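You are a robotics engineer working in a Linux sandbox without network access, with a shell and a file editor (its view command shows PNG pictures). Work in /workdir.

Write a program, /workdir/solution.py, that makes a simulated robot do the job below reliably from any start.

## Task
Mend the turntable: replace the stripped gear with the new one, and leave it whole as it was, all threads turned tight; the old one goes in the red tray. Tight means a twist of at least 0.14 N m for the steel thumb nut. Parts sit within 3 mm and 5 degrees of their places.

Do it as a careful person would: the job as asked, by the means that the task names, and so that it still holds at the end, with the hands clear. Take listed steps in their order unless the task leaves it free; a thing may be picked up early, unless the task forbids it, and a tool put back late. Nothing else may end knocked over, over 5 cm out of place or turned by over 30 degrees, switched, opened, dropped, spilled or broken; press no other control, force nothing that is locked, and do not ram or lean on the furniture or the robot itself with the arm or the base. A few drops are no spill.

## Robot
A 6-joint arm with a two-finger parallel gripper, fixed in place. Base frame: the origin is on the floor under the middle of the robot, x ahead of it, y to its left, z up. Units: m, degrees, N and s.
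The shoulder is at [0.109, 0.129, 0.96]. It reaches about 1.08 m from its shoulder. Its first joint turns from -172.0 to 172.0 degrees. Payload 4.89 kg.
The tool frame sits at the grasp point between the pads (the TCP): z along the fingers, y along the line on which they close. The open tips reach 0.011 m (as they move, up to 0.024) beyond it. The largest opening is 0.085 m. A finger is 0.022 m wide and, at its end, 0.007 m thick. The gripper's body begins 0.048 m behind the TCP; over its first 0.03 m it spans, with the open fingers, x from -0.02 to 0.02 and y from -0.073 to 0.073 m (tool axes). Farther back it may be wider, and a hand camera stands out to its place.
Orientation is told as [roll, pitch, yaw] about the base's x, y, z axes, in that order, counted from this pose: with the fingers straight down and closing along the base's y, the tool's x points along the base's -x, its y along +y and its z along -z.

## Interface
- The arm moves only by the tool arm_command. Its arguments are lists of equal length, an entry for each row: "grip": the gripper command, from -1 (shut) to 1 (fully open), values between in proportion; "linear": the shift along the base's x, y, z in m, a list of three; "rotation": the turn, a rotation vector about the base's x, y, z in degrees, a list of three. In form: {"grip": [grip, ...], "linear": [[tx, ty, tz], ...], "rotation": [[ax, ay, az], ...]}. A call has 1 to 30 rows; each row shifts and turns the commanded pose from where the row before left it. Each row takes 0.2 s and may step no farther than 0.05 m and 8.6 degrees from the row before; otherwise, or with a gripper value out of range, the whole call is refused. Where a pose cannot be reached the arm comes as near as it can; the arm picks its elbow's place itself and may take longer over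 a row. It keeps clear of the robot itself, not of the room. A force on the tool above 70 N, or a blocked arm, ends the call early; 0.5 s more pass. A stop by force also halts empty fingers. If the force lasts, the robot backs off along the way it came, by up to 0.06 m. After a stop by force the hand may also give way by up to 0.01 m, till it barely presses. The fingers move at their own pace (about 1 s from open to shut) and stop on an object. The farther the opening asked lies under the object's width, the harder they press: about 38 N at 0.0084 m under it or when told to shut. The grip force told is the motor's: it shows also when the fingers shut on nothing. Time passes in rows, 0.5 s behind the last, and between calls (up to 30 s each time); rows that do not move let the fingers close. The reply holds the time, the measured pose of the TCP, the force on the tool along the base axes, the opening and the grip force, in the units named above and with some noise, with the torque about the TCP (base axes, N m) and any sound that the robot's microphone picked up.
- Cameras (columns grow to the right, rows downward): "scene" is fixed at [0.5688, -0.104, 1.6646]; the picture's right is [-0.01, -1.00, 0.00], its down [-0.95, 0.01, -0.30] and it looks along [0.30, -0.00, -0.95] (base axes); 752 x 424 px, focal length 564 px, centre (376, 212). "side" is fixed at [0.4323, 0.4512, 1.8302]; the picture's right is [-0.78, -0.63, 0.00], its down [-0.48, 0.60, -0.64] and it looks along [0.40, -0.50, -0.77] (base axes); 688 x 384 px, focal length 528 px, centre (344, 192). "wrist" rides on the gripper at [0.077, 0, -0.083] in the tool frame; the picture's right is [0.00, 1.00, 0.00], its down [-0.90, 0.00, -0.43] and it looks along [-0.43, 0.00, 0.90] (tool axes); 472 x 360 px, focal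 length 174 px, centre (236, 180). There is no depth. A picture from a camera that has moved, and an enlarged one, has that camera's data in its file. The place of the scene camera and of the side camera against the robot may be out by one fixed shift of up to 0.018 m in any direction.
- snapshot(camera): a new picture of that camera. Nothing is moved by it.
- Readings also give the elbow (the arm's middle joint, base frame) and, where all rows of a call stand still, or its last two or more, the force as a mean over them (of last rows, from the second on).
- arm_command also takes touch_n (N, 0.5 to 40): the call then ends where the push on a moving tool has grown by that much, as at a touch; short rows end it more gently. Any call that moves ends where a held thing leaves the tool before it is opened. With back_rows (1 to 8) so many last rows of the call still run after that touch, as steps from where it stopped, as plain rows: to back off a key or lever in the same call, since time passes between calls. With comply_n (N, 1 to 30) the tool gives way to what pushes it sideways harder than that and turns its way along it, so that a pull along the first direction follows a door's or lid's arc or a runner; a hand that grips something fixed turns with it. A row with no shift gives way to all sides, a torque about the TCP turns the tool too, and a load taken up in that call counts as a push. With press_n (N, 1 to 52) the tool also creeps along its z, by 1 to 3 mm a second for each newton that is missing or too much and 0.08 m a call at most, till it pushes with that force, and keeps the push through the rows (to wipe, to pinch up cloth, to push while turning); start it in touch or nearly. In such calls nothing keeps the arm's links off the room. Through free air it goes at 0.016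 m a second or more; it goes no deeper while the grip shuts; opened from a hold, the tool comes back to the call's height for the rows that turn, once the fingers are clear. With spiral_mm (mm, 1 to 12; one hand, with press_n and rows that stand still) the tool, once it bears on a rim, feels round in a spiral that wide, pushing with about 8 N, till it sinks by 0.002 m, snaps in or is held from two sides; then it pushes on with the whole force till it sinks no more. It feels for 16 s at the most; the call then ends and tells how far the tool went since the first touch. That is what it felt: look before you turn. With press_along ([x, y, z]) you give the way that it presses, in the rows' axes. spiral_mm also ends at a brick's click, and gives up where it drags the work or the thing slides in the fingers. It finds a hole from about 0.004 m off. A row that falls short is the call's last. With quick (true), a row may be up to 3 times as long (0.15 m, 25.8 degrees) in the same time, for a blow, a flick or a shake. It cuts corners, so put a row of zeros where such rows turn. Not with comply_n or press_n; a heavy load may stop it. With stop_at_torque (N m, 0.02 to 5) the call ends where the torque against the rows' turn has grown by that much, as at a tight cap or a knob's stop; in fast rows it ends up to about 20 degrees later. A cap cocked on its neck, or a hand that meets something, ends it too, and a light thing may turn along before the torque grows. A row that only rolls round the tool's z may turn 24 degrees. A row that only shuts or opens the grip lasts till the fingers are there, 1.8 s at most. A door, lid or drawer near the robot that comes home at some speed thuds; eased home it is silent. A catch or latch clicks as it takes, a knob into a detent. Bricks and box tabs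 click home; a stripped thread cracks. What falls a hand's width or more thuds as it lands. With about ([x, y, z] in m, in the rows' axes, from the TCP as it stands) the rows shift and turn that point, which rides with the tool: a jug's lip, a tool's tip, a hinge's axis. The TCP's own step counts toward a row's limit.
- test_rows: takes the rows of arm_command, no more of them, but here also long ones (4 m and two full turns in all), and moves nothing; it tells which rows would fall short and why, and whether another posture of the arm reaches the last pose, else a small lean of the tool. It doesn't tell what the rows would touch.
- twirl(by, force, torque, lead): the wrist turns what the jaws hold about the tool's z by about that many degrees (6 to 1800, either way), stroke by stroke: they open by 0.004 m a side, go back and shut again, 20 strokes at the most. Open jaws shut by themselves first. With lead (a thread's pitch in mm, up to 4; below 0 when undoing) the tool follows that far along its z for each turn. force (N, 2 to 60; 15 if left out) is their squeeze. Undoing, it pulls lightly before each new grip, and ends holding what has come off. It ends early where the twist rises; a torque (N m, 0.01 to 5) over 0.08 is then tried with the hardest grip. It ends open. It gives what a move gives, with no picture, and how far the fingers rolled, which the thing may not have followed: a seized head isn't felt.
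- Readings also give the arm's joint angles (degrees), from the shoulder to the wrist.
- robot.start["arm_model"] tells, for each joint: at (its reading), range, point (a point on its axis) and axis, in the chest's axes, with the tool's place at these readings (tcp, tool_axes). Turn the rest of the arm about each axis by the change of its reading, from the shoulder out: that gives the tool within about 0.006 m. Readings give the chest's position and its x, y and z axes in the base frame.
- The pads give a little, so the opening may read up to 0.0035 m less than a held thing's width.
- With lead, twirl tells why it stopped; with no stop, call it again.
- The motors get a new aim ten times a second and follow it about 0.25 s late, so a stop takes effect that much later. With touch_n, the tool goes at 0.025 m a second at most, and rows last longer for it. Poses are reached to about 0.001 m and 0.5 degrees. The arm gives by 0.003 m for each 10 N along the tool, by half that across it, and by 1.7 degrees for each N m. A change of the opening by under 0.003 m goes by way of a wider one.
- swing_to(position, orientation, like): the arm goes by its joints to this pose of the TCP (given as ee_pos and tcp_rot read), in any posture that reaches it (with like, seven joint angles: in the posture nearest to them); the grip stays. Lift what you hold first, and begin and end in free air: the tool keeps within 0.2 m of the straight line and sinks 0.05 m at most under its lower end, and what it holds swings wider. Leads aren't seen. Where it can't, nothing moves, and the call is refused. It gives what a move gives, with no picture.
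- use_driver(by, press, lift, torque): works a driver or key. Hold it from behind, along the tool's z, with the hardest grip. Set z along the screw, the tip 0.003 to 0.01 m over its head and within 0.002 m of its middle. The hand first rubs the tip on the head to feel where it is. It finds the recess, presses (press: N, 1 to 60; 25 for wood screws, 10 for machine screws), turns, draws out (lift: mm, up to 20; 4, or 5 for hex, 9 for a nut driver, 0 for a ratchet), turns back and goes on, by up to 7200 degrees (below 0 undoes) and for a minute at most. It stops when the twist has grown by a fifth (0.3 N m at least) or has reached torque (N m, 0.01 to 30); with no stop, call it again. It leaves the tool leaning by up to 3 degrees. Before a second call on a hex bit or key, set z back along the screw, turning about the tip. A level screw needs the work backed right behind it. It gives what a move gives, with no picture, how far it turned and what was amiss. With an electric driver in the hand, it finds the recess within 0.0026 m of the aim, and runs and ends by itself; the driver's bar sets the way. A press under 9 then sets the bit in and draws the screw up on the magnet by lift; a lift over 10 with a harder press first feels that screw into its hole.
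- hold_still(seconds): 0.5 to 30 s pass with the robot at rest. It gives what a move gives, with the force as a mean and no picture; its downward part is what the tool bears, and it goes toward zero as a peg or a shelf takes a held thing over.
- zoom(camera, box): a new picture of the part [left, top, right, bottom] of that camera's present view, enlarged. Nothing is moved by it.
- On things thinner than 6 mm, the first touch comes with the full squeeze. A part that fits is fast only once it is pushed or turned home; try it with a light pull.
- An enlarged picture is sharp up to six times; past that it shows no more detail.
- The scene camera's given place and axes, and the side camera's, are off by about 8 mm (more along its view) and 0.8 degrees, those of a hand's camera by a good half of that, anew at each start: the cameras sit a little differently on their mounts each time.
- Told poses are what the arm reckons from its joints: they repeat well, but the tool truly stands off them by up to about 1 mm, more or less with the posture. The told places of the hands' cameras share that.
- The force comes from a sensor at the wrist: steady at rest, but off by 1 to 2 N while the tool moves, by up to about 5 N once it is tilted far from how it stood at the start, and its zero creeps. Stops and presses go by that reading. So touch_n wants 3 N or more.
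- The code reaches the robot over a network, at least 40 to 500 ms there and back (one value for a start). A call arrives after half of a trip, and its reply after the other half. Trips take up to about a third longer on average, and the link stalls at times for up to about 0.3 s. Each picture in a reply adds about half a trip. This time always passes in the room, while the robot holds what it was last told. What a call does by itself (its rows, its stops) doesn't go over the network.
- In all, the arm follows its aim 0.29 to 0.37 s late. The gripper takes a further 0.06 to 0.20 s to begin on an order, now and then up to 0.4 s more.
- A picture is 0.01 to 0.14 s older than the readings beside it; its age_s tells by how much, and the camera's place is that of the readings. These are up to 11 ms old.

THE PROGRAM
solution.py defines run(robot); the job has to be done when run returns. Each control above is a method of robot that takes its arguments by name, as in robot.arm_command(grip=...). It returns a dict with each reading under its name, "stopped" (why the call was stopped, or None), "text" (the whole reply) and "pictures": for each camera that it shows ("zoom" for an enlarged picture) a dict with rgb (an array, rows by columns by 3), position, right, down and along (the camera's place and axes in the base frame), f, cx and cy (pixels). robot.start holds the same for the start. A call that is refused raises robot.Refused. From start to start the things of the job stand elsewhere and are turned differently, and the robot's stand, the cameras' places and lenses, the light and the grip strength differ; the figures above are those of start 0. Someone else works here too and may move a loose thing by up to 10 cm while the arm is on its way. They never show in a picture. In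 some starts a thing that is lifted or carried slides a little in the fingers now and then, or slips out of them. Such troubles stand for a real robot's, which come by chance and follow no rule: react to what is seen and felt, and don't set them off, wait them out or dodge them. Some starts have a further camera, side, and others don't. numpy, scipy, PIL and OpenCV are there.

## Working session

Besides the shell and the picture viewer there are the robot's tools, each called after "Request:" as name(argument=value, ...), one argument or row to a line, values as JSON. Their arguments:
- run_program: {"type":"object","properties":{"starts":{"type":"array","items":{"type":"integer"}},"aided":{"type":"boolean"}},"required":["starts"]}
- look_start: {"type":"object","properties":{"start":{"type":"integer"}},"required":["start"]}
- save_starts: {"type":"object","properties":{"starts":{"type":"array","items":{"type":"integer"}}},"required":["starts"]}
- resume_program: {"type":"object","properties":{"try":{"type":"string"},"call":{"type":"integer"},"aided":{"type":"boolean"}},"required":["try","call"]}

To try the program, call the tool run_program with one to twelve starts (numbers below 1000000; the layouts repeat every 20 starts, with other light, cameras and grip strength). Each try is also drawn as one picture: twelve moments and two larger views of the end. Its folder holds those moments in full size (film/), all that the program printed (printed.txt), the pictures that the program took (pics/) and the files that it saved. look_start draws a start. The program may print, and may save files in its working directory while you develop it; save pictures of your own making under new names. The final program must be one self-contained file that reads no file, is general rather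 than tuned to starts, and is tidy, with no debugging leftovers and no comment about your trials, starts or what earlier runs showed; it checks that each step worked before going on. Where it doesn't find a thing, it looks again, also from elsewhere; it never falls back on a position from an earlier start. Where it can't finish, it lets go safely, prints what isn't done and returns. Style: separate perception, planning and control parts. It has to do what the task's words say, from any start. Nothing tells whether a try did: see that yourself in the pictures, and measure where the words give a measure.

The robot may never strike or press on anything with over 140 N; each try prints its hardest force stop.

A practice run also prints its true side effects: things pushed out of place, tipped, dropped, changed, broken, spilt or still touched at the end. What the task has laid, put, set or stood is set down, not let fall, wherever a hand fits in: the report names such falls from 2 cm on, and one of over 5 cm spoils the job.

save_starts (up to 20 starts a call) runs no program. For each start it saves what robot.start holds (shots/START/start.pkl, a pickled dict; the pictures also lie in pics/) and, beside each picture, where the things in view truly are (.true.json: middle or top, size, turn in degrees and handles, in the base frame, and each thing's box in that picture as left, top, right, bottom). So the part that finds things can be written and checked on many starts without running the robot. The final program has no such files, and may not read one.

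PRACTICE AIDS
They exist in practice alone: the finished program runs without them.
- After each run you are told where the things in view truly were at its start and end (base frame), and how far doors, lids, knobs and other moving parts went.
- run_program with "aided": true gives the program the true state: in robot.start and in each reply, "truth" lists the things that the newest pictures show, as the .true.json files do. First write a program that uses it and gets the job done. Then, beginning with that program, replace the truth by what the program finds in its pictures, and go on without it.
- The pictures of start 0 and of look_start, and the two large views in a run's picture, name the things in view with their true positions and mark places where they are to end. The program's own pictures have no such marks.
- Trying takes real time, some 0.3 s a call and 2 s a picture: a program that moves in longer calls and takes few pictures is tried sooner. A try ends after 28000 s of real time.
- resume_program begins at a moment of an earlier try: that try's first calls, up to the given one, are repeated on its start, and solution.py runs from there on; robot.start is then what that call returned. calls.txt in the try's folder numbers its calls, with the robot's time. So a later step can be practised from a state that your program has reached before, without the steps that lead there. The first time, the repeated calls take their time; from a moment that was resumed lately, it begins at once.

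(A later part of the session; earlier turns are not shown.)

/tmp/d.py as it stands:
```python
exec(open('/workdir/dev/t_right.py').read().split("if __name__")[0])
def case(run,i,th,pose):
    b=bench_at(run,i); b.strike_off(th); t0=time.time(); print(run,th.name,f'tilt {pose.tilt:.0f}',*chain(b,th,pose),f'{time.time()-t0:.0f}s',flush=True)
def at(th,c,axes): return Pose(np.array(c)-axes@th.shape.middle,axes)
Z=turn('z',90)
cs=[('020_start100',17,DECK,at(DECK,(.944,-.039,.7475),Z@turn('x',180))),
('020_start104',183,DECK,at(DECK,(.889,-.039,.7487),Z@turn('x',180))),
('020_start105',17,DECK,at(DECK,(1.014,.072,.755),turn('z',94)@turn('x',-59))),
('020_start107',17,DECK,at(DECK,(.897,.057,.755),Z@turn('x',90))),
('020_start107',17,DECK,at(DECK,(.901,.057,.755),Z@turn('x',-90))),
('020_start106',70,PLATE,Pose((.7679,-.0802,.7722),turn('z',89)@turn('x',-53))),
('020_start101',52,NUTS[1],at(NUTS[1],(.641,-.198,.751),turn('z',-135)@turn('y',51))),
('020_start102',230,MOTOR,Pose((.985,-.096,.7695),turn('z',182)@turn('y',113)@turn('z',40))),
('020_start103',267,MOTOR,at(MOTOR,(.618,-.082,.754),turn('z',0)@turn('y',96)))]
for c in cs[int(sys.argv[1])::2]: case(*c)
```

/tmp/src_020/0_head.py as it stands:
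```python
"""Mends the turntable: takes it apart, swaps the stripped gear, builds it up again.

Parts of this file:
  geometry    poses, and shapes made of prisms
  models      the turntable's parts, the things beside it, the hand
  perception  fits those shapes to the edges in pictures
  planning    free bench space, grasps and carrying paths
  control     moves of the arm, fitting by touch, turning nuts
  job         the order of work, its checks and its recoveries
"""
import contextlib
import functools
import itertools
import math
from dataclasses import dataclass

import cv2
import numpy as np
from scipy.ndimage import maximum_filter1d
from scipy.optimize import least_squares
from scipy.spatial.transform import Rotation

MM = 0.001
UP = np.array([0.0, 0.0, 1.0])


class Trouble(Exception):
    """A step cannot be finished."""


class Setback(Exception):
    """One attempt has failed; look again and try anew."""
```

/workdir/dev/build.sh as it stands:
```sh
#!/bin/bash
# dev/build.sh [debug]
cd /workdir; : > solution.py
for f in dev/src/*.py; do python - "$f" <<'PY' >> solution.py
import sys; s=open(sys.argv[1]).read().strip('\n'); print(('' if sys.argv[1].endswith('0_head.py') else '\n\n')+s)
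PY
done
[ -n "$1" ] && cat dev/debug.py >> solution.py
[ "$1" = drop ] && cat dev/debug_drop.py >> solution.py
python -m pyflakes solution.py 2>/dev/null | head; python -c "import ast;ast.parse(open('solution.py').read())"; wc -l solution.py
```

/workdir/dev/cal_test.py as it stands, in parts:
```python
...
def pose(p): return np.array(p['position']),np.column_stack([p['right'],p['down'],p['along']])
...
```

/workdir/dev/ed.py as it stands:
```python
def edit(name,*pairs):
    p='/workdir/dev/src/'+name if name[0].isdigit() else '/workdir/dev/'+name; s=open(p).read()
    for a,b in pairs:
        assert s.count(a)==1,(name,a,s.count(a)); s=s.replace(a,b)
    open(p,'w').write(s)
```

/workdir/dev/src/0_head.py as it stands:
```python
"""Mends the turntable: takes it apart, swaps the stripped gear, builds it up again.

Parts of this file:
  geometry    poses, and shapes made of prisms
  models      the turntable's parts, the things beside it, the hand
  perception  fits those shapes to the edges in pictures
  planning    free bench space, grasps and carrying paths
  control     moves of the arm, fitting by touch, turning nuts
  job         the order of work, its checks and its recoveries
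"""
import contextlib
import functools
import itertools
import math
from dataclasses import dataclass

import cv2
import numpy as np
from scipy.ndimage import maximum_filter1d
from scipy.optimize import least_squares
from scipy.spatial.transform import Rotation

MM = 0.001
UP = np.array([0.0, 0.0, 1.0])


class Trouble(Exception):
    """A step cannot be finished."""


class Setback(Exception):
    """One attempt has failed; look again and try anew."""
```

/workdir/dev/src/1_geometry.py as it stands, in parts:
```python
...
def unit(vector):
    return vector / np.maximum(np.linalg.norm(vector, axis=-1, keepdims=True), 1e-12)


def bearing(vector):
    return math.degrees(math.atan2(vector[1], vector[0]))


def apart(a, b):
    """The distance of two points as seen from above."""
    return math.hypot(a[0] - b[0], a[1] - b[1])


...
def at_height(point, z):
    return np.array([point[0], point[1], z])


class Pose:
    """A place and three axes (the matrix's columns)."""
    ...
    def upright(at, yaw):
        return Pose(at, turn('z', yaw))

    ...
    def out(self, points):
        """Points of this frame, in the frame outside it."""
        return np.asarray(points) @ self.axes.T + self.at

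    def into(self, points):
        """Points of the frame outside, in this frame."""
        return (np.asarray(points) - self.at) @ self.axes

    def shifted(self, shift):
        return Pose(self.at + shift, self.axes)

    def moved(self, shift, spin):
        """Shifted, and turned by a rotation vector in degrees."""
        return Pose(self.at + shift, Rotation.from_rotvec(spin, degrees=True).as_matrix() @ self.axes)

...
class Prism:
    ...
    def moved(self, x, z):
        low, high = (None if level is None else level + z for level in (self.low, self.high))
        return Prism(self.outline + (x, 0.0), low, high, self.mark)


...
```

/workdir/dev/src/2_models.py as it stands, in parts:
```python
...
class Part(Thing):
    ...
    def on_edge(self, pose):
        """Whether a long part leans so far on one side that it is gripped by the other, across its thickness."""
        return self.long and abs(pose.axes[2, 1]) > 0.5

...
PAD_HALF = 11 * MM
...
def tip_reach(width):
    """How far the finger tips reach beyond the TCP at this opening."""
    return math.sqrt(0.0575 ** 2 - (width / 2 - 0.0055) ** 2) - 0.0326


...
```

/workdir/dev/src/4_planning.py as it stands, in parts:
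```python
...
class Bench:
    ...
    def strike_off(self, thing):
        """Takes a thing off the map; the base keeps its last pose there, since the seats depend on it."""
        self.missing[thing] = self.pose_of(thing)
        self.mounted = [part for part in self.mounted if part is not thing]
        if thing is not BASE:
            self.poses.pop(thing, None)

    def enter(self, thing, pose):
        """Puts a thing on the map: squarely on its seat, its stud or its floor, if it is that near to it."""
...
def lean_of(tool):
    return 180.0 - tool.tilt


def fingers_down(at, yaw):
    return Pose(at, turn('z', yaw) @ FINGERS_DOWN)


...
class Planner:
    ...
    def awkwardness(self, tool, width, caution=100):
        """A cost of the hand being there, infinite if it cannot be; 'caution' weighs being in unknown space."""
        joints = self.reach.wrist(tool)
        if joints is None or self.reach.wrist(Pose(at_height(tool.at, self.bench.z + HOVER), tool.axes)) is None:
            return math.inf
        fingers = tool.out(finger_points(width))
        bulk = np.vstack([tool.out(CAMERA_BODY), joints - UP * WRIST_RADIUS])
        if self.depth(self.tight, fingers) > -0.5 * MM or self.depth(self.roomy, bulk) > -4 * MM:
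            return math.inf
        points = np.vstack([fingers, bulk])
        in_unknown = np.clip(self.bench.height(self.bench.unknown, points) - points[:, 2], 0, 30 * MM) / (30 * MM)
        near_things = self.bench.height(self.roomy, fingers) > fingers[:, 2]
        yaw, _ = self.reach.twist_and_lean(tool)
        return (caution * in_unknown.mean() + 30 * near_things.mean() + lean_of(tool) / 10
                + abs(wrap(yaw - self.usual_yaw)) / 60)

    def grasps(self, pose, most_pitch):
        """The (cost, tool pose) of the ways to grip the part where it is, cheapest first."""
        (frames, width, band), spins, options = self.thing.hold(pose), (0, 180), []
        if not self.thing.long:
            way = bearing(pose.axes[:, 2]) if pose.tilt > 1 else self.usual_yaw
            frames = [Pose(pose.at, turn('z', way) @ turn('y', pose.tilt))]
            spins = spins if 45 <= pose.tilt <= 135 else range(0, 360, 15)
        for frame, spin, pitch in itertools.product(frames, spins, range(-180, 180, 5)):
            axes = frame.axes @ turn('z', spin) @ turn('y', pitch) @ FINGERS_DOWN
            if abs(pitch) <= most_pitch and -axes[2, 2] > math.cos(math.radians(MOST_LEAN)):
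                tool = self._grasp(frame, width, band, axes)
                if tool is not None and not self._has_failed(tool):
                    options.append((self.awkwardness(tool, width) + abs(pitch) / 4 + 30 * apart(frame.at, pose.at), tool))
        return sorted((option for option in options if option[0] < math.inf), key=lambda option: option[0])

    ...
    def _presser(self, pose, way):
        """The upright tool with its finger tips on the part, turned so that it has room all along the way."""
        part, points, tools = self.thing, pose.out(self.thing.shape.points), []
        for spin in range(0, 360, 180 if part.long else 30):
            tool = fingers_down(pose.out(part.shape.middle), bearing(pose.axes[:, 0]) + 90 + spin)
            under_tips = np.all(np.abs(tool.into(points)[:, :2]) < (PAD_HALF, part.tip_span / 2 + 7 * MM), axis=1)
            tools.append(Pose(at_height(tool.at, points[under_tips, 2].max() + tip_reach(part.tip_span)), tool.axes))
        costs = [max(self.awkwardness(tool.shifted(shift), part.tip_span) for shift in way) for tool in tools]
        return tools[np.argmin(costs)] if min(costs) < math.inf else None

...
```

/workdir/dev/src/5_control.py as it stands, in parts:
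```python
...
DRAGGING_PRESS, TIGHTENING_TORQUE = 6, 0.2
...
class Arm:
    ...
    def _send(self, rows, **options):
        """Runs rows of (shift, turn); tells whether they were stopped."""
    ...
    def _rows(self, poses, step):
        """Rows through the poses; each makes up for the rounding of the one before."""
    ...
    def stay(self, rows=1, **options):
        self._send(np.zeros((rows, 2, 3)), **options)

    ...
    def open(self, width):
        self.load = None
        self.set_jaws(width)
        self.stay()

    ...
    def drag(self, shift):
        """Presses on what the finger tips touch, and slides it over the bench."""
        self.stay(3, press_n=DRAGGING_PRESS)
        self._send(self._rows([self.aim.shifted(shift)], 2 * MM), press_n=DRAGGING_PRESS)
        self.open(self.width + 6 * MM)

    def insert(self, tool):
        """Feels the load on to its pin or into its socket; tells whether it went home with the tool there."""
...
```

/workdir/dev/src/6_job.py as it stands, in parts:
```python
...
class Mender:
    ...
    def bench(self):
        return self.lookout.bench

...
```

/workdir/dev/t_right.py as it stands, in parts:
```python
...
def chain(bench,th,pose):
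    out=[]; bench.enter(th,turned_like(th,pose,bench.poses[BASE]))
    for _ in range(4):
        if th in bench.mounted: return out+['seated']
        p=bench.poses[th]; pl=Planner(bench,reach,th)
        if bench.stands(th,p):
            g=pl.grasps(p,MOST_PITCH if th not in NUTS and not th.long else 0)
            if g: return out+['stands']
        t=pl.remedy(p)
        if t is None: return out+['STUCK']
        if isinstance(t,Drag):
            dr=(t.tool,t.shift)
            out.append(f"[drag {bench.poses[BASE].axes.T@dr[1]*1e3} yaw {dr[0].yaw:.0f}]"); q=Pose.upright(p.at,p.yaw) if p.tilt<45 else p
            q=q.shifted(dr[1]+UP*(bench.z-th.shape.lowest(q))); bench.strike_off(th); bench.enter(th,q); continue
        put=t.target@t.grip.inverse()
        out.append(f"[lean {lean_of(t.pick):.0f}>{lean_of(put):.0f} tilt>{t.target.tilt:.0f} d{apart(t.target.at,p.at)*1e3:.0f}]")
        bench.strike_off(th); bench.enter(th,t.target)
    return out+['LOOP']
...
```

```bash
cd /workdir && python - <<'E'
import sys; sys.path.insert(0,'/workdir/dev'); from ed import edit
edit('4_planning.py',
("+ lean_of(tool) / 10\n","+ (lean_of(tool) / 20) ** 2\n"),
("""                    options.append((self.awkwardness(tool, width) + abs(pitch) / 4 + 30 * apart(frame.at, pose.at), tool))
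""","""                    askew = 30 * apart(frame.at, pose.at) + (abs(pitch) / 4 if most_pitch < 90 else 0)
                    options.append((self.awkwardness(tool, width) + askew, tool))
"""),
("""        \"\"\"The upright tool with its finger tips on the part, turned so that it has room all along the way.\"\"\"
        part, points, tools = self.thing, pose.out(self.thing.shape.points), []
        for spin in range(0, 360, 180 if part.long else 30):
            tool = fingers_down(pose.out(part.shape.middle), bearing(pose.axes[:, 0]) + 90 + spin)
            under_tips = np.all(np.abs(tool.into(points)[:, :2]) < (PAD_HALF, part.tip_span / 2 + 7 * MM), axis=1)
            tools.append(Pose(at_height(tool.at, points[under_tips, 2].max() + tip_reach(part.tip_span)), tool.axes))
""","""        \"\"\"The tool with its finger tips on the part, turned and leaning so that it can go all the way.\"\"\"
        part, points, tools = self.thing, pose.out(self.thing.shape.points), []
        middle = pose.out(part.shape.middle)
        outward = unit(np.cross(middle - self.reach.shoulder, UP))
        for spin, lean in itertools.product(range(0, 360, 180 if part.long else 30), (0, 15, 30)):
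            tips = fingers_down(middle, bearing(pose.axes[:, 0]) + 90 + spin)
            under = np.all(np.abs(tips.into(points)[:, :2]) < (PAD_HALF, part.tip_span / 2 + 7 * MM), axis=1)
            tips = tips.moved(UP * (points[under, 2].max() - middle[2]), lean * outward)
            tools.append(Pose(tips.out(-UP * tip_reach(part.tip_span)), tips.axes))
"""))
edit('5_control.py',
("""        self.stay(3, press_n=DRAGGING_PRESS)
        self._send(self._rows([self.aim.shifted(shift)], 2 * MM), press_n=DRAGGING_PRESS)
""","""        self.stay(3, press_n=DRAGGING_PRESS, press_along=[0, 0, -1])
        self._send(self._rows([self.aim.shifted(shift)], 2 * MM), press_n=DRAGGING_PRESS, press_along=[0, 0, -1])
"""))
s=open('/workdir/dev/t_right.py').read()
s=s.replace("bench.strike_off(th); bench.enter(th,t.target)","q=t.target\n        if th.on_edge(q): q=Pose.upright(at_height(q.at,bench.z),bearing(q.axes[:,0]))\n        bench.strike_off(th); bench.enter(th,q)")
s=s.replace("q=Pose.upright(p.at,p.yaw) if p.tilt<45 else p","q=Pose.upright(p.at,p.yaw) if p.tilt<(65 if th.long else 45) else p").replace("yaw {dr[0].yaw:.0f}]","lean {lean_of(dr[0]):.0f}]")
open('/workdir/dev/t_right.py','w').write(s)
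E
export OMP_NUM_THREADS=1; (timeout 550 python /tmp/d.py 0 > /tmp/a0.txt 2>&1 & timeout 550 python /tmp/d.py 1 > /tmp/a1.txt 2>&1; wait); cat /tmp/a0.txt /tmp/a1.txt;  (timeout 450 python dev/t_right.py deck disc motor nutA nutB > /tmp/a0.txt 2>&1 & timeout 450 python dev/t_right.py plate brass black old new > /tmp/a1.txt 2>&1; wait); cat /tmp/a0.txt /tmp/a1.txt | sed 's/runs.014_//' | cut -c1-170
```

```text
020_start100 deck tilt 180 [lean 40>50 tilt>90 d6] [lean 40>50 tilt>0 d155] stands 2s
020_start105 deck tilt 59 [drag [ 0. 85. -0.] lean 15] stands 14s
020_start107 deck tilt 90 [lean 0>35 tilt>55 d188] stands 1s
020_start101 thumb nut at the motor tilt 51 [lean 26>25 tilt>0 d64] stands 2s
020_start103 motor tilt 96 [lean 1>0 tilt>95 d258] [lean 45>50 tilt>0 d25] stands 5s
020_start104 deck tilt 180 [lean 45>45 tilt>90 d49] [lean 45>45 tilt>0 d5] stands 3s
020_start107 deck tilt 90 [drag [-24.15  -6.47   0.  ] lean 0] [lean 5>35 tilt>55 d152] stands 14s
020_start106 bearing plate tilt 53 [lean 37>35 tilt>55 d85] stands 0s
020_start102 motor tilt 113 [lean 8>10 tilt>95 d256] [lean 45>50 tilt>0 d25] stands 5s
start41 35 motor tilt 97 rel [-104.   68.   13.] [lean 18>20 tilt>95 d39] [lean 45>50 tilt>0 d25] stands 9s
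start41 54 nutB tilt 91 rel [-60.  81.  11.] [lean 1>0 tilt>90 d45] [lean 30>60 tilt>0 d6] stands 7s
start44 17 deck tilt 1 rel [34. 79.  6.] [drag [21.65 12.5   0.  ] lean 0] stands 1s
start44 26 disc tilt 21 rel [ 37. 101.  13.] [lean 21>0 tilt>0 d63] stands 1s
start44 46 nutA tilt 3 rel [93. 23. 56.] [lean 3>0 tilt>0 d57] stands 1s
start44 54 nutB tilt 1 rel [-93.  -0.  62.] [lean 0>0 tilt>0 d100] stands 1s
start46 51 nutB tilt 1 rel [-93.  -1.  62.] [lean 0>0 tilt>0 d83] stands 1s
start50 17 deck tilt 10 rel [37. 57. 13.] [drag [14.24 53.13  0.  ] lean 0] stands 1s
start50 29 disc tilt 17 rel [ 41. 107.  11.] [lean 17>0 tilt>0 d4] stands 1s
start50 38 motor tilt 101 rel [-53.  59.  15.] [lean 41>60 tilt>0 d55] stands 1s
start50 49 nutA tilt 1 rel [-93.  -0.  55.] [lean 0>0 tilt>0 d83] stands 1s
start52 26 disc tilt 14 rel [37. 62.  9.] [lean 14>0 tilt>0 d49] stands 1s
start52 46 nutA tilt 2 rel [92. 18. 56.] [lean 2>0 tilt>0 d78] stands 1s
start52 57 nutB tilt 5 rel [-93.   3.  62.] [lean 5>0 tilt>0 d61] stands 1s
start43 17 deck tilt 180 rel [ 40. 120.   7.] [lean 45>45 tilt>90 d5] [lean 45>45 tilt>0 d5] stands 5s
start43 38 motor tilt 97 rel [-54. 122.  13.] [lean 47>50 tilt>0 d22] stands 2s
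start45 43 nutA tilt 30 rel [92. 12. 59.] [lean 30>0 tilt>0 d84] stands 1s
start49 17 deck tilt 0 rel [36. 67.  5.] [drag [ 0. 25.  0.] lean 0] stands 1s
start49 26 disc tilt 16 rel [38. 97.  9.] [lean 16>0 tilt>0 d54] stands 1s
start49 35 motor tilt 102 rel [-51.  58.  15.] [lean 2>5 tilt>95 d77] [lean 45>50 tilt>0 d25] stands 8s
start49 46 nutA tilt 89 rel [204.  82.  10.] [lean 1>0 tilt>90 d34] [lean 30>60 tilt>0 d6] stands 8s
start51 17 deck tilt 0 rel [37. 82.  6.] [drag [24.15  6.47  0.  ] lean 0] stands 1s
start51 35 motor tilt 97 rel [-48. 127.  14.] [lean 42>55 tilt>0 d13] stands 1s
start51 46 nutA tilt 3 rel [92. 44. 15.] [lean 3>0 tilt>0 d56] stands 1s
start55 26 disc tilt 19 rel [38. -1. 74.] [lean 19>0 tilt>0 d109] stands 1s
start55 38 motor tilt 116 rel [-49.  55.  20.] [lean 16>5 tilt>95 d92] [lean 45>50 tilt>0 d19] stands 12s
start55 49 nutA tilt 1 rel [93.  1. 62.] [lean 0>0 tilt>0 d91] stands 1s
start55 57 nutB tilt 90 rel [-106.   69.   10.] [lean 0>0 tilt>90 d77] [lean 30>60 tilt>0 d6] stands 7s
start41 66 plate tilt 8 rel [-6. 85. 18.] [lean 8>0 tilt>0 d35] stands 1s
start41 75 brass tilt 179 rel [-28.  84.  10.] [lean 44>45 tilt>90 d83] [lean 40>50 tilt>0 d10] stands 4s
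start41 87 black tilt 1 rel [ 4. 31. 24.] [lean 1>1 tilt>0 d138] stands 1s
start41 96 old tilt 28 rel [72.  2. 49.] [lean 28>0 tilt>0 d123] stands 1s
start44 63 plate tilt 5 rel [-7. 56. 20.] [drag [ 72.5  125.57   0.  ] lean 0] stands 1s
start44 72 brass tilt 90 rel [-21. 101.  17.] [lean 45>45 tilt>0 d62] stands 2s
start44 93 old tilt 20 rel [37. 22. 57.] [lean 20>0 tilt>0 d122] stands 1s
start46 60 plate tilt 14 rel [-4. 52. 12.] [drag [35.   60.62  0.  ] lean 0] stands 1s
start46 72 brass tilt 17 rel [-27.  19.  25.] [lean 17>0 tilt>0 d93] stands 1s
start43 66 plate tilt 7 rel [-1.  1. 55.] [lean 7>0 tilt>0 d119] stands 1s
start43 93 old tilt 27 rel [36. 35. 48.] [lean 27>0 tilt>0 d124] stands 1s
start45 69 brass tilt 180 rel [-65.  61.   9.] [lean 0>0 tilt>180 d158] [lean 45>45 tilt>90 d9] [lean 45>45 tilt>0 d9] stands 16s
start45 90 old tilt 4 rel [ 35. 113.  45.] [lean 4>0 tilt>0 d111] stands 1s
start49 66 plate tilt 21 rel [-11.  51.  13.] STUCK 1s
start49 78 brass tilt 179 rel [ 22. 147.   9.] [lean 29>60 tilt>90 d12] [lean 45>45 tilt>0 d10] stands 5s
start49 90 black tilt 18 rel [ 4. 78. 24.] [lean 18>0 tilt>0 d88] stands 1s
start49 102 old tilt 16 rel [ 33. 135.  35.] [lean 16>0 tilt>0 d54] stands 1s
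start51 63 plate tilt 0 rel [ 0. 86.  4.] [drag [21.65 12.5   0.  ] lean 0] stands 1s
start51 72 brass tilt 2 rel [-25.  89.  18.] [lean 2>0 tilt>0 d82] stands 1s
start51 84 black tilt 34 rel [12. 84. 23.] [lean 34>0 tilt>0 d84] stands 1s
start51 96 old tilt 0 rel [ 37. 105.  38.] [lean 0>0 tilt>0 d77] stands 1s
start55 69 plate tilt 14 rel [ 7. 51. 19.] [drag [18.12 67.61  0.  ] lean 0] stands 1s
start55 99 old tilt 17 rel [38. 28. 55.] [lean 17>0 tilt>0 d129] stands 1s
```

```bash
cd /workdir; dev/build.sh drop
```

```text
2009 solution.py
```

Request:
run_program(
  starts=[100,101,103,104,105,106,107,108],
  aided=true,
)

```text
start 100: the program ran to its end; ended at 1518 s after 747 calls; force stops 0; side effects: none; picture: runs/021_start100/film.png
truly, at the start (base frame, m): new gear middle [0.962, -0.294, 0.771], turned 49.0 degrees; black step gear middle [0.84, -0.077, 0.766], turned -90.0 degrees; brass step gear middle [0.84, -0.106, 0.771], turned -90.0 degrees; aluminium bearing plate middle [0.84, -0.081, 0.786], turned -90.0 degrees; turntable motor middle [0.84, -0.13, 0.796], turned -90.0 degrees; blue index disc middle [0.84, -0.043, 0.8], turned -90.0 degrees; turntable deck middle [0.84, -0.043, 0.811], turned -90.0 degrees; steel thumb nut middle [0.84, -0.173, 0.795], turned -90.0 degrees; stripped gear middle [0.84, -0.043, 0.783], turned -90.0 degrees; red tray top [0.819, -0.284, 0.744], turned 171.0 degrees
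truly, at the end (base frame, m): new gear middle [0.842, -0.042, 0.783], turned 138.0 degrees; black step gear middle [0.842, -0.076, 0.766], turned -90.0 degrees; brass step gear middle [0.842, -0.105, 0.771], turned -82.0 degrees; aluminium bearing plate middle [0.842, -0.08, 0.786], turned -90.0 degrees; turntable motor middle [0.842, -0.129, 0.796], turned -91.0 degrees; blue index disc middle [0.842, -0.042, 0.8], turned -173.0 degrees; turntable deck middle [0.842, -0.042, 0.811], turned 90.0 degrees; steel thumb nut middle [0.841, -0.172, 0.795], turned 27.0 degrees; stripped gear middle [0.819, -0.285, 0.775], turned -98.0 degrees; red tray top [0.819, -0.284, 0.744], turned 171.0 degrees
taking off the deck: it slipped out of the fingers; trying again
taking off the motor: it slipped out of the fingers; trying again
taking off the brass gear: it slipped out of the fingers; trying again
fitting the bearing plate: it slipped out of the fingers; trying again
fitting the thumb nut at the motor: it slipped out of the fingers; trying again
fitting the motor: it slipped out of the fingers; trying again
fitting the index disc: it slipped out of the fingers; trying again
The turntable is mended, and the stripped gear is in the red tray.

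start 101: the program ran to its end; ended at 1360 s after 688 calls; force stops 0; side effects: none; picture: runs/021_start101/film.png
truly, at the start (base frame, m): new gear middle [0.808, -0.049, 0.771], turned 31.0 degrees; black step gear middle [0.69, -0.077, 0.766], turned -90.0 degrees; brass step gear middle [0.69, -0.106, 0.771], turned -90.0 degrees; aluminium bearing plate middle [0.69, -0.081, 0.786], turned -90.0 degrees; turntable motor middle [0.69, -0.13, 0.796], turned -90.0 degrees; blue index disc middle [0.69, -0.043, 0.8], turned -90.0 degrees; turntable deck middle [0.69, -0.043, 0.811], turned -90.0 degrees; steel thumb nut middle [0.69, -0.173, 0.795], turned -90.0 degrees; stripped gear middle [0.69, -0.043, 0.783], turned -90.0 degrees; red tray top [0.645, -0.305, 0.744], turned -90.0 degrees; turntable base middle [0.69, -0.08, 0.77], turned -90.0 degrees; red tray middle [0.645, -0.305, 0.755], turned -90.0 degrees
truly, at the end (base frame, m): new gear middle [0.691, -0.043, 0.783], turned 120.0 degrees; black step gear middle [0.691, -0.077, 0.766], turned -90.0 degrees; brass step gear middle [0.69, -0.106, 0.771], turned -91.0 degrees; aluminium bearing plate middle [0.691, -0.081, 0.786], turned -90.0 degrees; turntable motor middle [0.691, -0.13, 0.796], turned -90.0 degrees; blue index disc middle [0.691, -0.043, 0.8], turned -98.0 degrees; turntable deck middle [0.691, -0.044, 0.811], turned -90.0 degrees; steel thumb nut middle [0.69, -0.173, 0.795], turned 157.0 degrees; stripped gear middle [0.646, -0.304, 0.775], turned 180.0 degrees; red tray top [0.645, -0.305, 0.744], turned -90.0 degrees; turntable base middle [0.69, -0.08, 0.77], turned -90.0 degrees; red tray middle [0.645, -0.305, 0.755], turned -90.0 degrees
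taking off the thumb nut at the deck: it slipped out of the fingers; trying again
taking off the thumb nut at the motor: it slipped out of the fingers; trying again
taking off the black gear: it slipped out of the fingers; trying again
fitting the brass gear: it slipped out of the fingers; trying again
fitting the bearing plate: it slipped out of the fingers; trying again
fitting the index disc: it slipped out of the fingers; trying again
The turntable is mended, and the stripped gear is in the red tray.

start 103: the program ran to its end; ended at 1827 s after 731 calls; force stops 0; side effects: none; picture: runs/021_start103/film.png
truly, at the start (base frame, m): new gear middle [0.849, -0.203, 0.771], turned -58.0 degrees; black step gear middle [0.74, -0.027, 0.766], turned -90.0 degrees; brass step gear middle [0.74, -0.056, 0.771], turned -90.0 degrees; aluminium bearing plate middle [0.74, -0.031, 0.786], turned -90.0 degrees; turntable motor middle [0.74, -0.08, 0.796], turned -90.0 degrees; blue index disc middle [0.74, 0.007, 0.8], turned -90.0 degrees; turntable deck middle [0.74, 0.007, 0.811], turned -90.0 degrees; steel thumb nut middle [0.74, -0.123, 0.795], turned -90.0 degrees; stripped gear middle [0.74, 0.007, 0.783], turned -90.0 degrees; red tray top [0.695, -0.255, 0.744], turned -90.0 degrees; buffer stop tile middle [0.705, 0.427, 0.751], turned 2.0 degrees; black switch cap middle [0.81, 0.275, 0.748], turned -90.0 degrees; curve tile middle [0.788, 0.344, 0.751], turned -94.0 degrees; turntable base middle [0.74, -0.03, 0.77], turned -90.0 degrees; turntable tile middle [0.788, 0.427, 0.751], turned 178.0 degrees; black switch cap middle [0.87, 0.275, 0.748], turned -90.0 degrees
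truly, at the end (base frame, m): new gear middle [0.849, -0.203, 0.771], turned -58.0 degrees; black step gear middle [0.842, 0.003, 0.754], turned -20.0 degrees; brass step gear middle [0.63, -0.11, 0.75], turned -146.0 degrees; aluminium bearing plate middle [0.651, 0.26, 0.744], turned -90.0 degrees; turntable motor middle [0.871, -0.109, 0.767], turned 85.0 degrees; blue index disc middle [0.74, 0.123, 0.744], turned -89.0 degrees; turntable deck middle [0.639, 0.009, 0.747], turned -90.0 degrees; steel thumb nut middle [0.661, 0.12, 0.745], turned -149.0 degrees; steel thumb nut middle [0.799, -0.26, 0.745], turned -127.0 degrees; stripped gear middle [0.74, -0.189, 0.771], turned -135.0 degrees; red tray top [0.695, -0.256, 0.744], turned -90.0 degrees; buffer stop tile middle [0.705, 0.427, 0.751], turned 2.0 degrees; black switch cap middle [0.81, 0.275, 0.748], turned -90.0 degrees; curve tile middle [0.788, 0.344, 0.751], turned -94.0 degrees; turntable base middle [0.74, -0.03, 0.77], turned -90.0 degrees; turntable tile middle [0.788, 0.427, 0.751], turned 178.0 degrees
taking off the index disc: it slipped out of the fingers; trying again
taking off the motor: it slipped out of the fingers; trying again
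taking off the motor: it does not stay where it is put; trying again
taking off the brass gear: it slipped out of the fingers; trying again
taking off the brass gear: it has shifted in the fingers; trying again
taking off the brass gear: it slipped out of the fingers; trying again
taking off the black gear: it slipped out of the fingers; trying again
taking off the stripped gear: it slipped out of the fingers; trying again
Stopped: the stripped gear was not found. Not done: taking off the stripped gear; fitting the new gear; fitting the black gear; fitting the brass gear; fitting the bearing plate; fitting the thumb nut at the deck; fitting the thumb nut at the motor; fitting the motor; fitting the index disc; fitting the deck; checking the tray.

start 104: the program ran to its end; ended at 2070 s after 949 calls; force stops 0; side effects: tt scrap was pushed out of place; picture: runs/021_start104/film.png
truly, at the start (base frame, m): new gear middle [0.839, -0.239, 0.771], turned 166.0 degrees; black step gear middle [0.74, -0.077, 0.766], turned -90.0 degrees; brass step gear middle [0.74, -0.106, 0.771], turned -90.0 degrees; aluminium bearing plate middle [0.74, -0.081, 0.786], turned -90.0 degrees; turntable motor middle [0.74, -0.13, 0.796], turned -90.0 degrees; blue index disc middle [0.74, -0.043, 0.8], turned -90.0 degrees; turntable deck middle [0.74, -0.043, 0.811], turned -90.0 degrees; steel thumb nut middle [0.74, -0.173, 0.795], turned -90.0 degrees; stripped gear middle [0.74, -0.043, 0.783], turned -90.0 degrees; red tray top [0.695, -0.305, 0.744], turned -90.0 degrees; black switch cap middle [0.81, 0.225, 0.748], turned -90.0 degrees; curve tile middle [0.788, 0.294, 0.751], turned -94.0 degrees; buffer stop tile middle [0.705, 0.377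, 0.751], turned 2.0 degrees; turntable base middle [0.74, -0.08, 0.77], turned -90.0 degrees
truly, at the end (base frame, m): new gear middle [0.741, -0.043, 0.783], turned -101.0 degrees; black step gear middle [0.741, -0.077, 0.766], turned -89.0 degrees; brass step gear middle [0.741, -0.106, 0.771], turned -171.0 degrees; aluminium bearing plate middle [0.741, -0.08, 0.786], turned -90.0 degrees; turntable motor middle [0.741, -0.13, 0.796], turned -89.0 degrees; blue index disc middle [0.741, -0.043, 0.8], turned -90.0 degrees; turntable deck middle [0.892, -0.061, 0.747], turned -95.0 degrees; steel thumb nut middle [0.74, 0.012, 0.795], turned 83.0 degrees; steel thumb nut middle [0.741, -0.173, 0.795], turned 81.0 degrees; stripped gear middle [0.719, -0.39, 0.775], turned -73.0 degrees; red tray top [0.719, -0.389, 0.744], turned -90.0 degrees; black switch cap middle [0.81, 0.225, 0.748], turned -90.0 degrees; curve tile middle [0.788, 0.294, 0.751], turned -94.0 degrees; buffer stop tile middle [0.705, 0.377, 0.751], turned 2.0 degrees; turntable base middle [0.741, -0.08, 0.77], turned -90.0 degrees
taking off the brass gear: it slipped out of the fingers; trying again
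taking off the stripped gear: it slipped out of the fingers; trying again
taking off the stripped gear: the red tray is not where it was; trying again
fitting the brass gear: it slipped out of the fingers; trying again
fitting the brass gear: it slipped out of the fingers; trying again
fitting the brass gear: it slipped out of the fingers; trying again
fitting the thumb nut at the deck: it slipped out of the fingers; trying again
fitting the thumb nut at the motor: it slipped out of the fingers; trying again
fitting the deck: it slipped out of the fingers; trying again
fitting the deck: the fingers met something on the way to it; trying again
fitting the deck: the fingers met something on the way to it; trying again
fitting the deck: the fingers met something on the way to it; trying again
fitting the deck: the fingers met something on the way to it; trying again
fitting the deck: the fingers met something on the way to it; trying again
fitting the deck: the fingers met something on the way to it; trying again
fitting the deck: the fingers met something on the way to it; trying again
fitting the deck: the fingers met something on the way to it; trying again
Stopped: fitting the deck failed 9 times. Not done: fitting the deck; checking the tray.

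start 105: the program ran to its end; ended at 490 s after 138 calls; force stops 0; side effects: none; picture: runs/021_start105/film.png
truly, at the start (base frame, m): new gear middle [0.914, -0.247, 0.771], turned -18.0 degrees; black step gear middle [0.84, 0.023, 0.766], turned -90.0 degrees; brass step gear middle [0.84, -0.006, 0.771], turned -90.0 degrees; aluminium bearing plate middle [0.84, 0.019, 0.786], turned -90.0 degrees; turntable motor middle [0.84, -0.03, 0.796], turned -90.0 degrees; blue index disc middle [0.84, 0.057, 0.8], turned -90.0 degrees; turntable deck middle [0.84, 0.057, 0.811], turned -90.0 degrees; steel thumb nut middle [0.84, -0.073, 0.795], turned -90.0 degrees; stripped gear middle [0.84, 0.057, 0.783], turned -90.0 degrees; red tray top [0.795, -0.205, 0.744], turned -90.0 degrees; red tray middle [0.795, -0.205, 0.755], turned -90.0 degrees
truly, at the end (base frame, m): new gear middle [0.914, -0.247, 0.771], turned -18.0 degrees; black step gear middle [0.84, 0.023, 0.766], turned -90.0 degrees; brass step gear middle [0.84, -0.006, 0.771], turned -90.0 degrees; aluminium bearing plate middle [0.84, 0.019, 0.786], turned -90.0 degrees; turntable motor middle [0.84, -0.03, 0.796], turned -90.0 degrees; blue index disc middle [0.84, 0.057, 0.8], turned -90.0 degrees; turntable deck middle [0.909, 0.059, 0.747], turned -91.0 degrees; steel thumb nut middle [0.84, 0.112, 0.795], turned -90.0 degrees; steel thumb nut middle [0.84, -0.073, 0.795], turned -90.0 degrees; stripped gear middle [0.84, 0.057, 0.783], turned -90.0 degrees; red tray top [0.795, -0.205, 0.744], turned -90.0 degrees; red tray middle [0.795, -0.205, 0.755], turned -90.0 degrees
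taking off the deck: it has shifted in the fingers; trying again
taking off the deck: it slipped out of the fingers; trying again
taking off the deck: it lies where the hand cannot take it; trying again
taking off the deck: it lies where the hand cannot take it; trying again
taking off the deck: it lies where the hand cannot take it; trying again
taking off the deck: it lies where the hand cannot take it; trying again
taking off the deck: it lies where the hand cannot take it; trying again
taking off the deck: it lies where the hand cannot take it; trying again
taking off the deck: it lies where the hand cannot take it; trying again
Stopped: taking off the deck failed 9 times. Not done: taking off the deck; taking off the index disc; taking off the motor; taking off the thumb nut at the deck; taking off the thumb nut at the motor; taking off the bearing plate; taking off the brass gear; taking off the black gear; taking off the stripped gear; fitting the new gear; fitting the black gear; fitting the brass gear; fitting the bearing plate; fitting the thumb nut at the deck; fitting the thumb nut at the motor; fitting the motor; fitting the index disc; fitting the deck; checking the tray.

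start 106: the program ran to its end; ended at 604 s after 297 calls; force stops 0; side effects: none; picture: runs/021_start106/film.png
truly, at the start (base frame, m): new gear middle [0.88, -0.333, 0.771], turned -141.0 degrees; black step gear middle [0.79, -0.077, 0.766], turned -90.0 degrees; brass step gear middle [0.79, -0.106, 0.771], turned -90.0 degrees; aluminium bearing plate middle [0.79, -0.081, 0.786], turned -90.0 degrees; turntable motor middle [0.79, -0.13, 0.796], turned -90.0 degrees; blue index disc middle [0.79, -0.043, 0.8], turned -90.0 degrees; turntable deck middle [0.79, -0.043, 0.811], turned -90.0 degrees; steel thumb nut middle [0.79, -0.173, 0.795], turned -90.0 degrees; stripped gear middle [0.79, -0.043, 0.783], turned -90.0 degrees; red tray top [0.745, -0.305, 0.744], turned -90.0 degrees; turntable base middle [0.79, -0.08, 0.77], turned -90.0 degrees; red tray middle [0.745, -0.305, 0.755], turned -90.0 degrees
truly, at the end (base frame, m): new gear middle [0.88, -0.333, 0.771], turned -141.0 degrees; black step gear middle [0.79, -0.077, 0.766], turned -90.0 degrees; brass step gear middle [0.79, -0.106, 0.771], turned -90.0 degrees; aluminium bearing plate middle [0.762, -0.08, 0.773], turned -90.0 degrees; turntable motor middle [0.915, -0.159, 0.767], turned -84.0 degrees; blue index disc middle [0.791, 0.08, 0.744], turned -89.0 degrees; turntable deck middle [0.889, -0.041, 0.747], turned -90.0 degrees; steel thumb nut middle [0.71, 0.07, 0.745], turned -146.0 degrees; steel thumb nut middle [0.7, -0.22, 0.745], turned -132.0 degrees; stripped gear middle [0.791, -0.043, 0.783], turned -90.0 degrees; red tray top [0.745, -0.305, 0.744], turned -90.0 degrees; turntable base middle [0.79, -0.08, 0.77], turned -90.0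 degrees; red tray middle [0.745, -0.305, 0.755], turned -90.0 degrees
taking off the index disc: it slipped out of the fingers; trying again
taking off the motor: it slipped out of the fingers; trying again
taking off the bearing plate: it slipped out of the fingers; trying again
taking off the bearing plate: the arm did not get through (out of reach); trying again
taking off the bearing plate: the arm did not get through (out of reach); trying again
taking off the bearing plate: the arm did not get through (out of reach); trying again
taking off the bearing plate: the arm did not get through (out of reach); trying again
taking off the bearing plate: the arm did not get through (out of reach); trying again
taking off the bearing plate: the arm did not get through (out of reach); trying again
taking off the bearing plate: the arm did not get through (out of reach); trying again
taking off the bearing plate: the arm did not get through (out of reach); trying again
Stopped: taking off the bearing plate failed 9 times. Not done: taking off the bearing plate; taking off the brass gear; taking off the black gear; taking off the stripped gear; fitting the new gear; fitting the black gear; fitting the brass gear; fitting the bearing plate; fitting the thumb nut at the deck; fitting the thumb nut at the motor; fitting the motor; fitting the index disc; fitting the deck; checking the tray.

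start 107: the program ran to its end; ended at 1463 s after 531 calls; force stops 0; side effects: none; picture: runs/021_start107/film.png
truly, at the start (base frame, m): new gear middle [0.945, -0.199, 0.771], turned -34.0 degrees; black step gear middle [0.84, 0.023, 0.766], turned -90.0 degrees; brass step gear middle [0.84, -0.006, 0.771], turned -90.0 degrees; aluminium bearing plate middle [0.84, 0.019, 0.786], turned -90.0 degrees; turntable motor middle [0.84, -0.03, 0.796], turned -90.0 degrees; blue index disc middle [0.84, 0.057, 0.8], turned -90.0 degrees; turntable deck middle [0.84, 0.057, 0.811], turned -90.0 degrees; steel thumb nut middle [0.84, -0.073, 0.795], turned -90.0 degrees; stripped gear middle [0.84, 0.057, 0.783], turned -90.0 degrees; red tray top [0.795, -0.205, 0.744], turned -90.0 degrees; brown railcar middle [0.755, -0.352, 0.756], turned -89.0 degrees; purple tank wagon middle [0.703, -0.41, 0.756], turned -93.0 degrees; red tray middle [0.795, -0.205, 0.755], turned -90.0 degrees; white goods wagon middle [0.703, -0.467, 0.756], turned -88.0 degrees; green coal wagon middle [0.797, -0.41, 0.751], turned -87.0 degrees; teal tank wagon middle [0.797, -0.467, 0.756], turned -89.0 degrees
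truly, at the end (base frame, m): new gear middle [0.88, 0.007, 0.79], turned 50.0 degrees; black step gear middle [0.941, 0.169, 0.754], turned -91.0 degrees; brass step gear middle [0.91, -0.131, 0.75], turned -90.0 degrees; aluminium bearing plate middle [0.72, 0.02, 0.744], turned -90.0 degrees; turntable motor middle [0.965, -0.06, 0.767], turned -89.0 degrees; blue index disc middle [0.84, 0.179, 0.744], turned -90.0 degrees; turntable deck middle [0.943, 0.047, 0.747], turned -90.0 degrees; steel thumb nut middle [0.761, 0.17, 0.745], turned -155.0 degrees; steel thumb nut middle [0.749, -0.12, 0.745], turned -142.0 degrees; stripped gear middle [0.796, -0.205, 0.775], turned 180.0 degrees; red tray top [0.795, -0.205, 0.744], turned -90.0 degrees; brown railcar middle [0.755, -0.352, 0.756], turned -89.0 degrees; purple tank wagon middle [0.703, -0.41, 0.756], turned -93.0 degrees; red tray middle [0.795, -0.205, 0.755], turned -90.0 degrees; white goods wagon middle [0.703, -0.467, 0.756], turned -88.0 degrees; green coal wagon middle [0.797, -0.41, 0.751], turned -87.0 degrees
taking off the deck: it slipped out of the fingers; trying again
fitting the new gear: it slipped out of the fingers; trying again
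Stopped: the new gear was not found. Not done: fitting the new gear; fitting the black gear; fitting the brass gear; fitting the bearing plate; fitting the thumb nut at the deck; fitting the thumb nut at the motor; fitting the motor; fitting the index disc; fitting the deck; checking the tray.

start 108: the program ran to its end; ended at 1565 s after 759 calls; force stops 0; side effects: none; picture: runs/021_start108/film.png
truly, at the start (base frame, m): new gear middle [0.907, -0.378, 0.771], turned 100.0 degrees; black step gear middle [0.79, -0.127, 0.766], turned -90.0 degrees; aluminium bearing plate middle [0.79, -0.131, 0.786], turned -90.0 degrees; turntable motor middle [0.79, -0.18, 0.796], turned -90.0 degrees; blue index disc middle [0.79, -0.093, 0.8], turned -90.0 degrees; turntable deck middle [0.79, -0.093, 0.811], turned -90.0 degrees; steel thumb nut middle [0.79, -0.038, 0.795], turned -90.0 degrees; steel thumb nut middle [0.79, -0.223, 0.795], turned -90.0 degrees; stripped gear middle [0.79, -0.093, 0.783], turned -90.0 degrees; red tray top [0.745, -0.355, 0.744], turned -90.0 degrees; red tray middle [0.745, -0.355, 0.755], turned -90.0 degrees; purple tank wagon middle [0.653, -0.56, 0.756], turned -93.0 degrees; brown railcar middle [0.705, -0.502, 0.756], turned -89.0 degrees
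truly, at the end (base frame, m): new gear middle [0.79, -0.093, 0.783], turned -170.0 degrees; black step gear middle [0.79, -0.127, 0.766], turned -90.0 degrees; aluminium bearing plate middle [0.79, -0.131, 0.786], turned -90.0 degrees; turntable motor middle [0.79, -0.18, 0.796], turned 0.0 degrees; blue index disc middle [0.79, -0.093, 0.8], turned -94.0 degrees; turntable deck middle [0.79, -0.093, 0.811], turned -90.0 degrees; steel thumb nut middle [0.79, -0.038, 0.795], turned 84.0 degrees; steel thumb nut middle [0.79, -0.223, 0.795], turned 114.0 degrees; stripped gear middle [0.747, -0.354, 0.775], turned 180.0 degrees; red tray top [0.745, -0.355, 0.744], turned -90.0 degrees; red tray middle [0.745, -0.355, 0.755], turned -90.0 degrees; purple tank wagon middle [0.653, -0.56, 0.756], turned -93.0 degrees; brown railcar middle [0.705, -0.502, 0.756], turned -89.0 degrees
taking off the index disc: it slipped out of the fingers; trying again
taking off the motor: it slipped out of the fingers; trying again
taking off the thumb nut at the motor: it slipped out of the fingers; trying again
fitting the brass gear: it slipped out of the fingers; trying again
fitting the bearing plate: it slipped out of the fingers; trying again
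fitting the motor: it slipped out of the fingers; trying again
fitting the deck: it slipped out of the fingers; trying again
The turntable is mended, and the stripped gear is in the red tray.
```

```bash
cd /workdir; wc -l dev/src/*.py; ls runs | tail -12
```

```text
   34 dev/src/0_head.py
  186 dev/src/1_geometry.py
  164 dev/src/2_models.py
  355 dev/src/3_perception.py
  440 dev/src/4_planning.py
  261 dev/src/5_control.py
  465 dev/src/6_job.py
 1905 total
020_start104
020_start105
020_start106
020_start107
021_start100
021_start101
021_start103
021_start104
021_start105
021_start106
021_start107
021_start108
```

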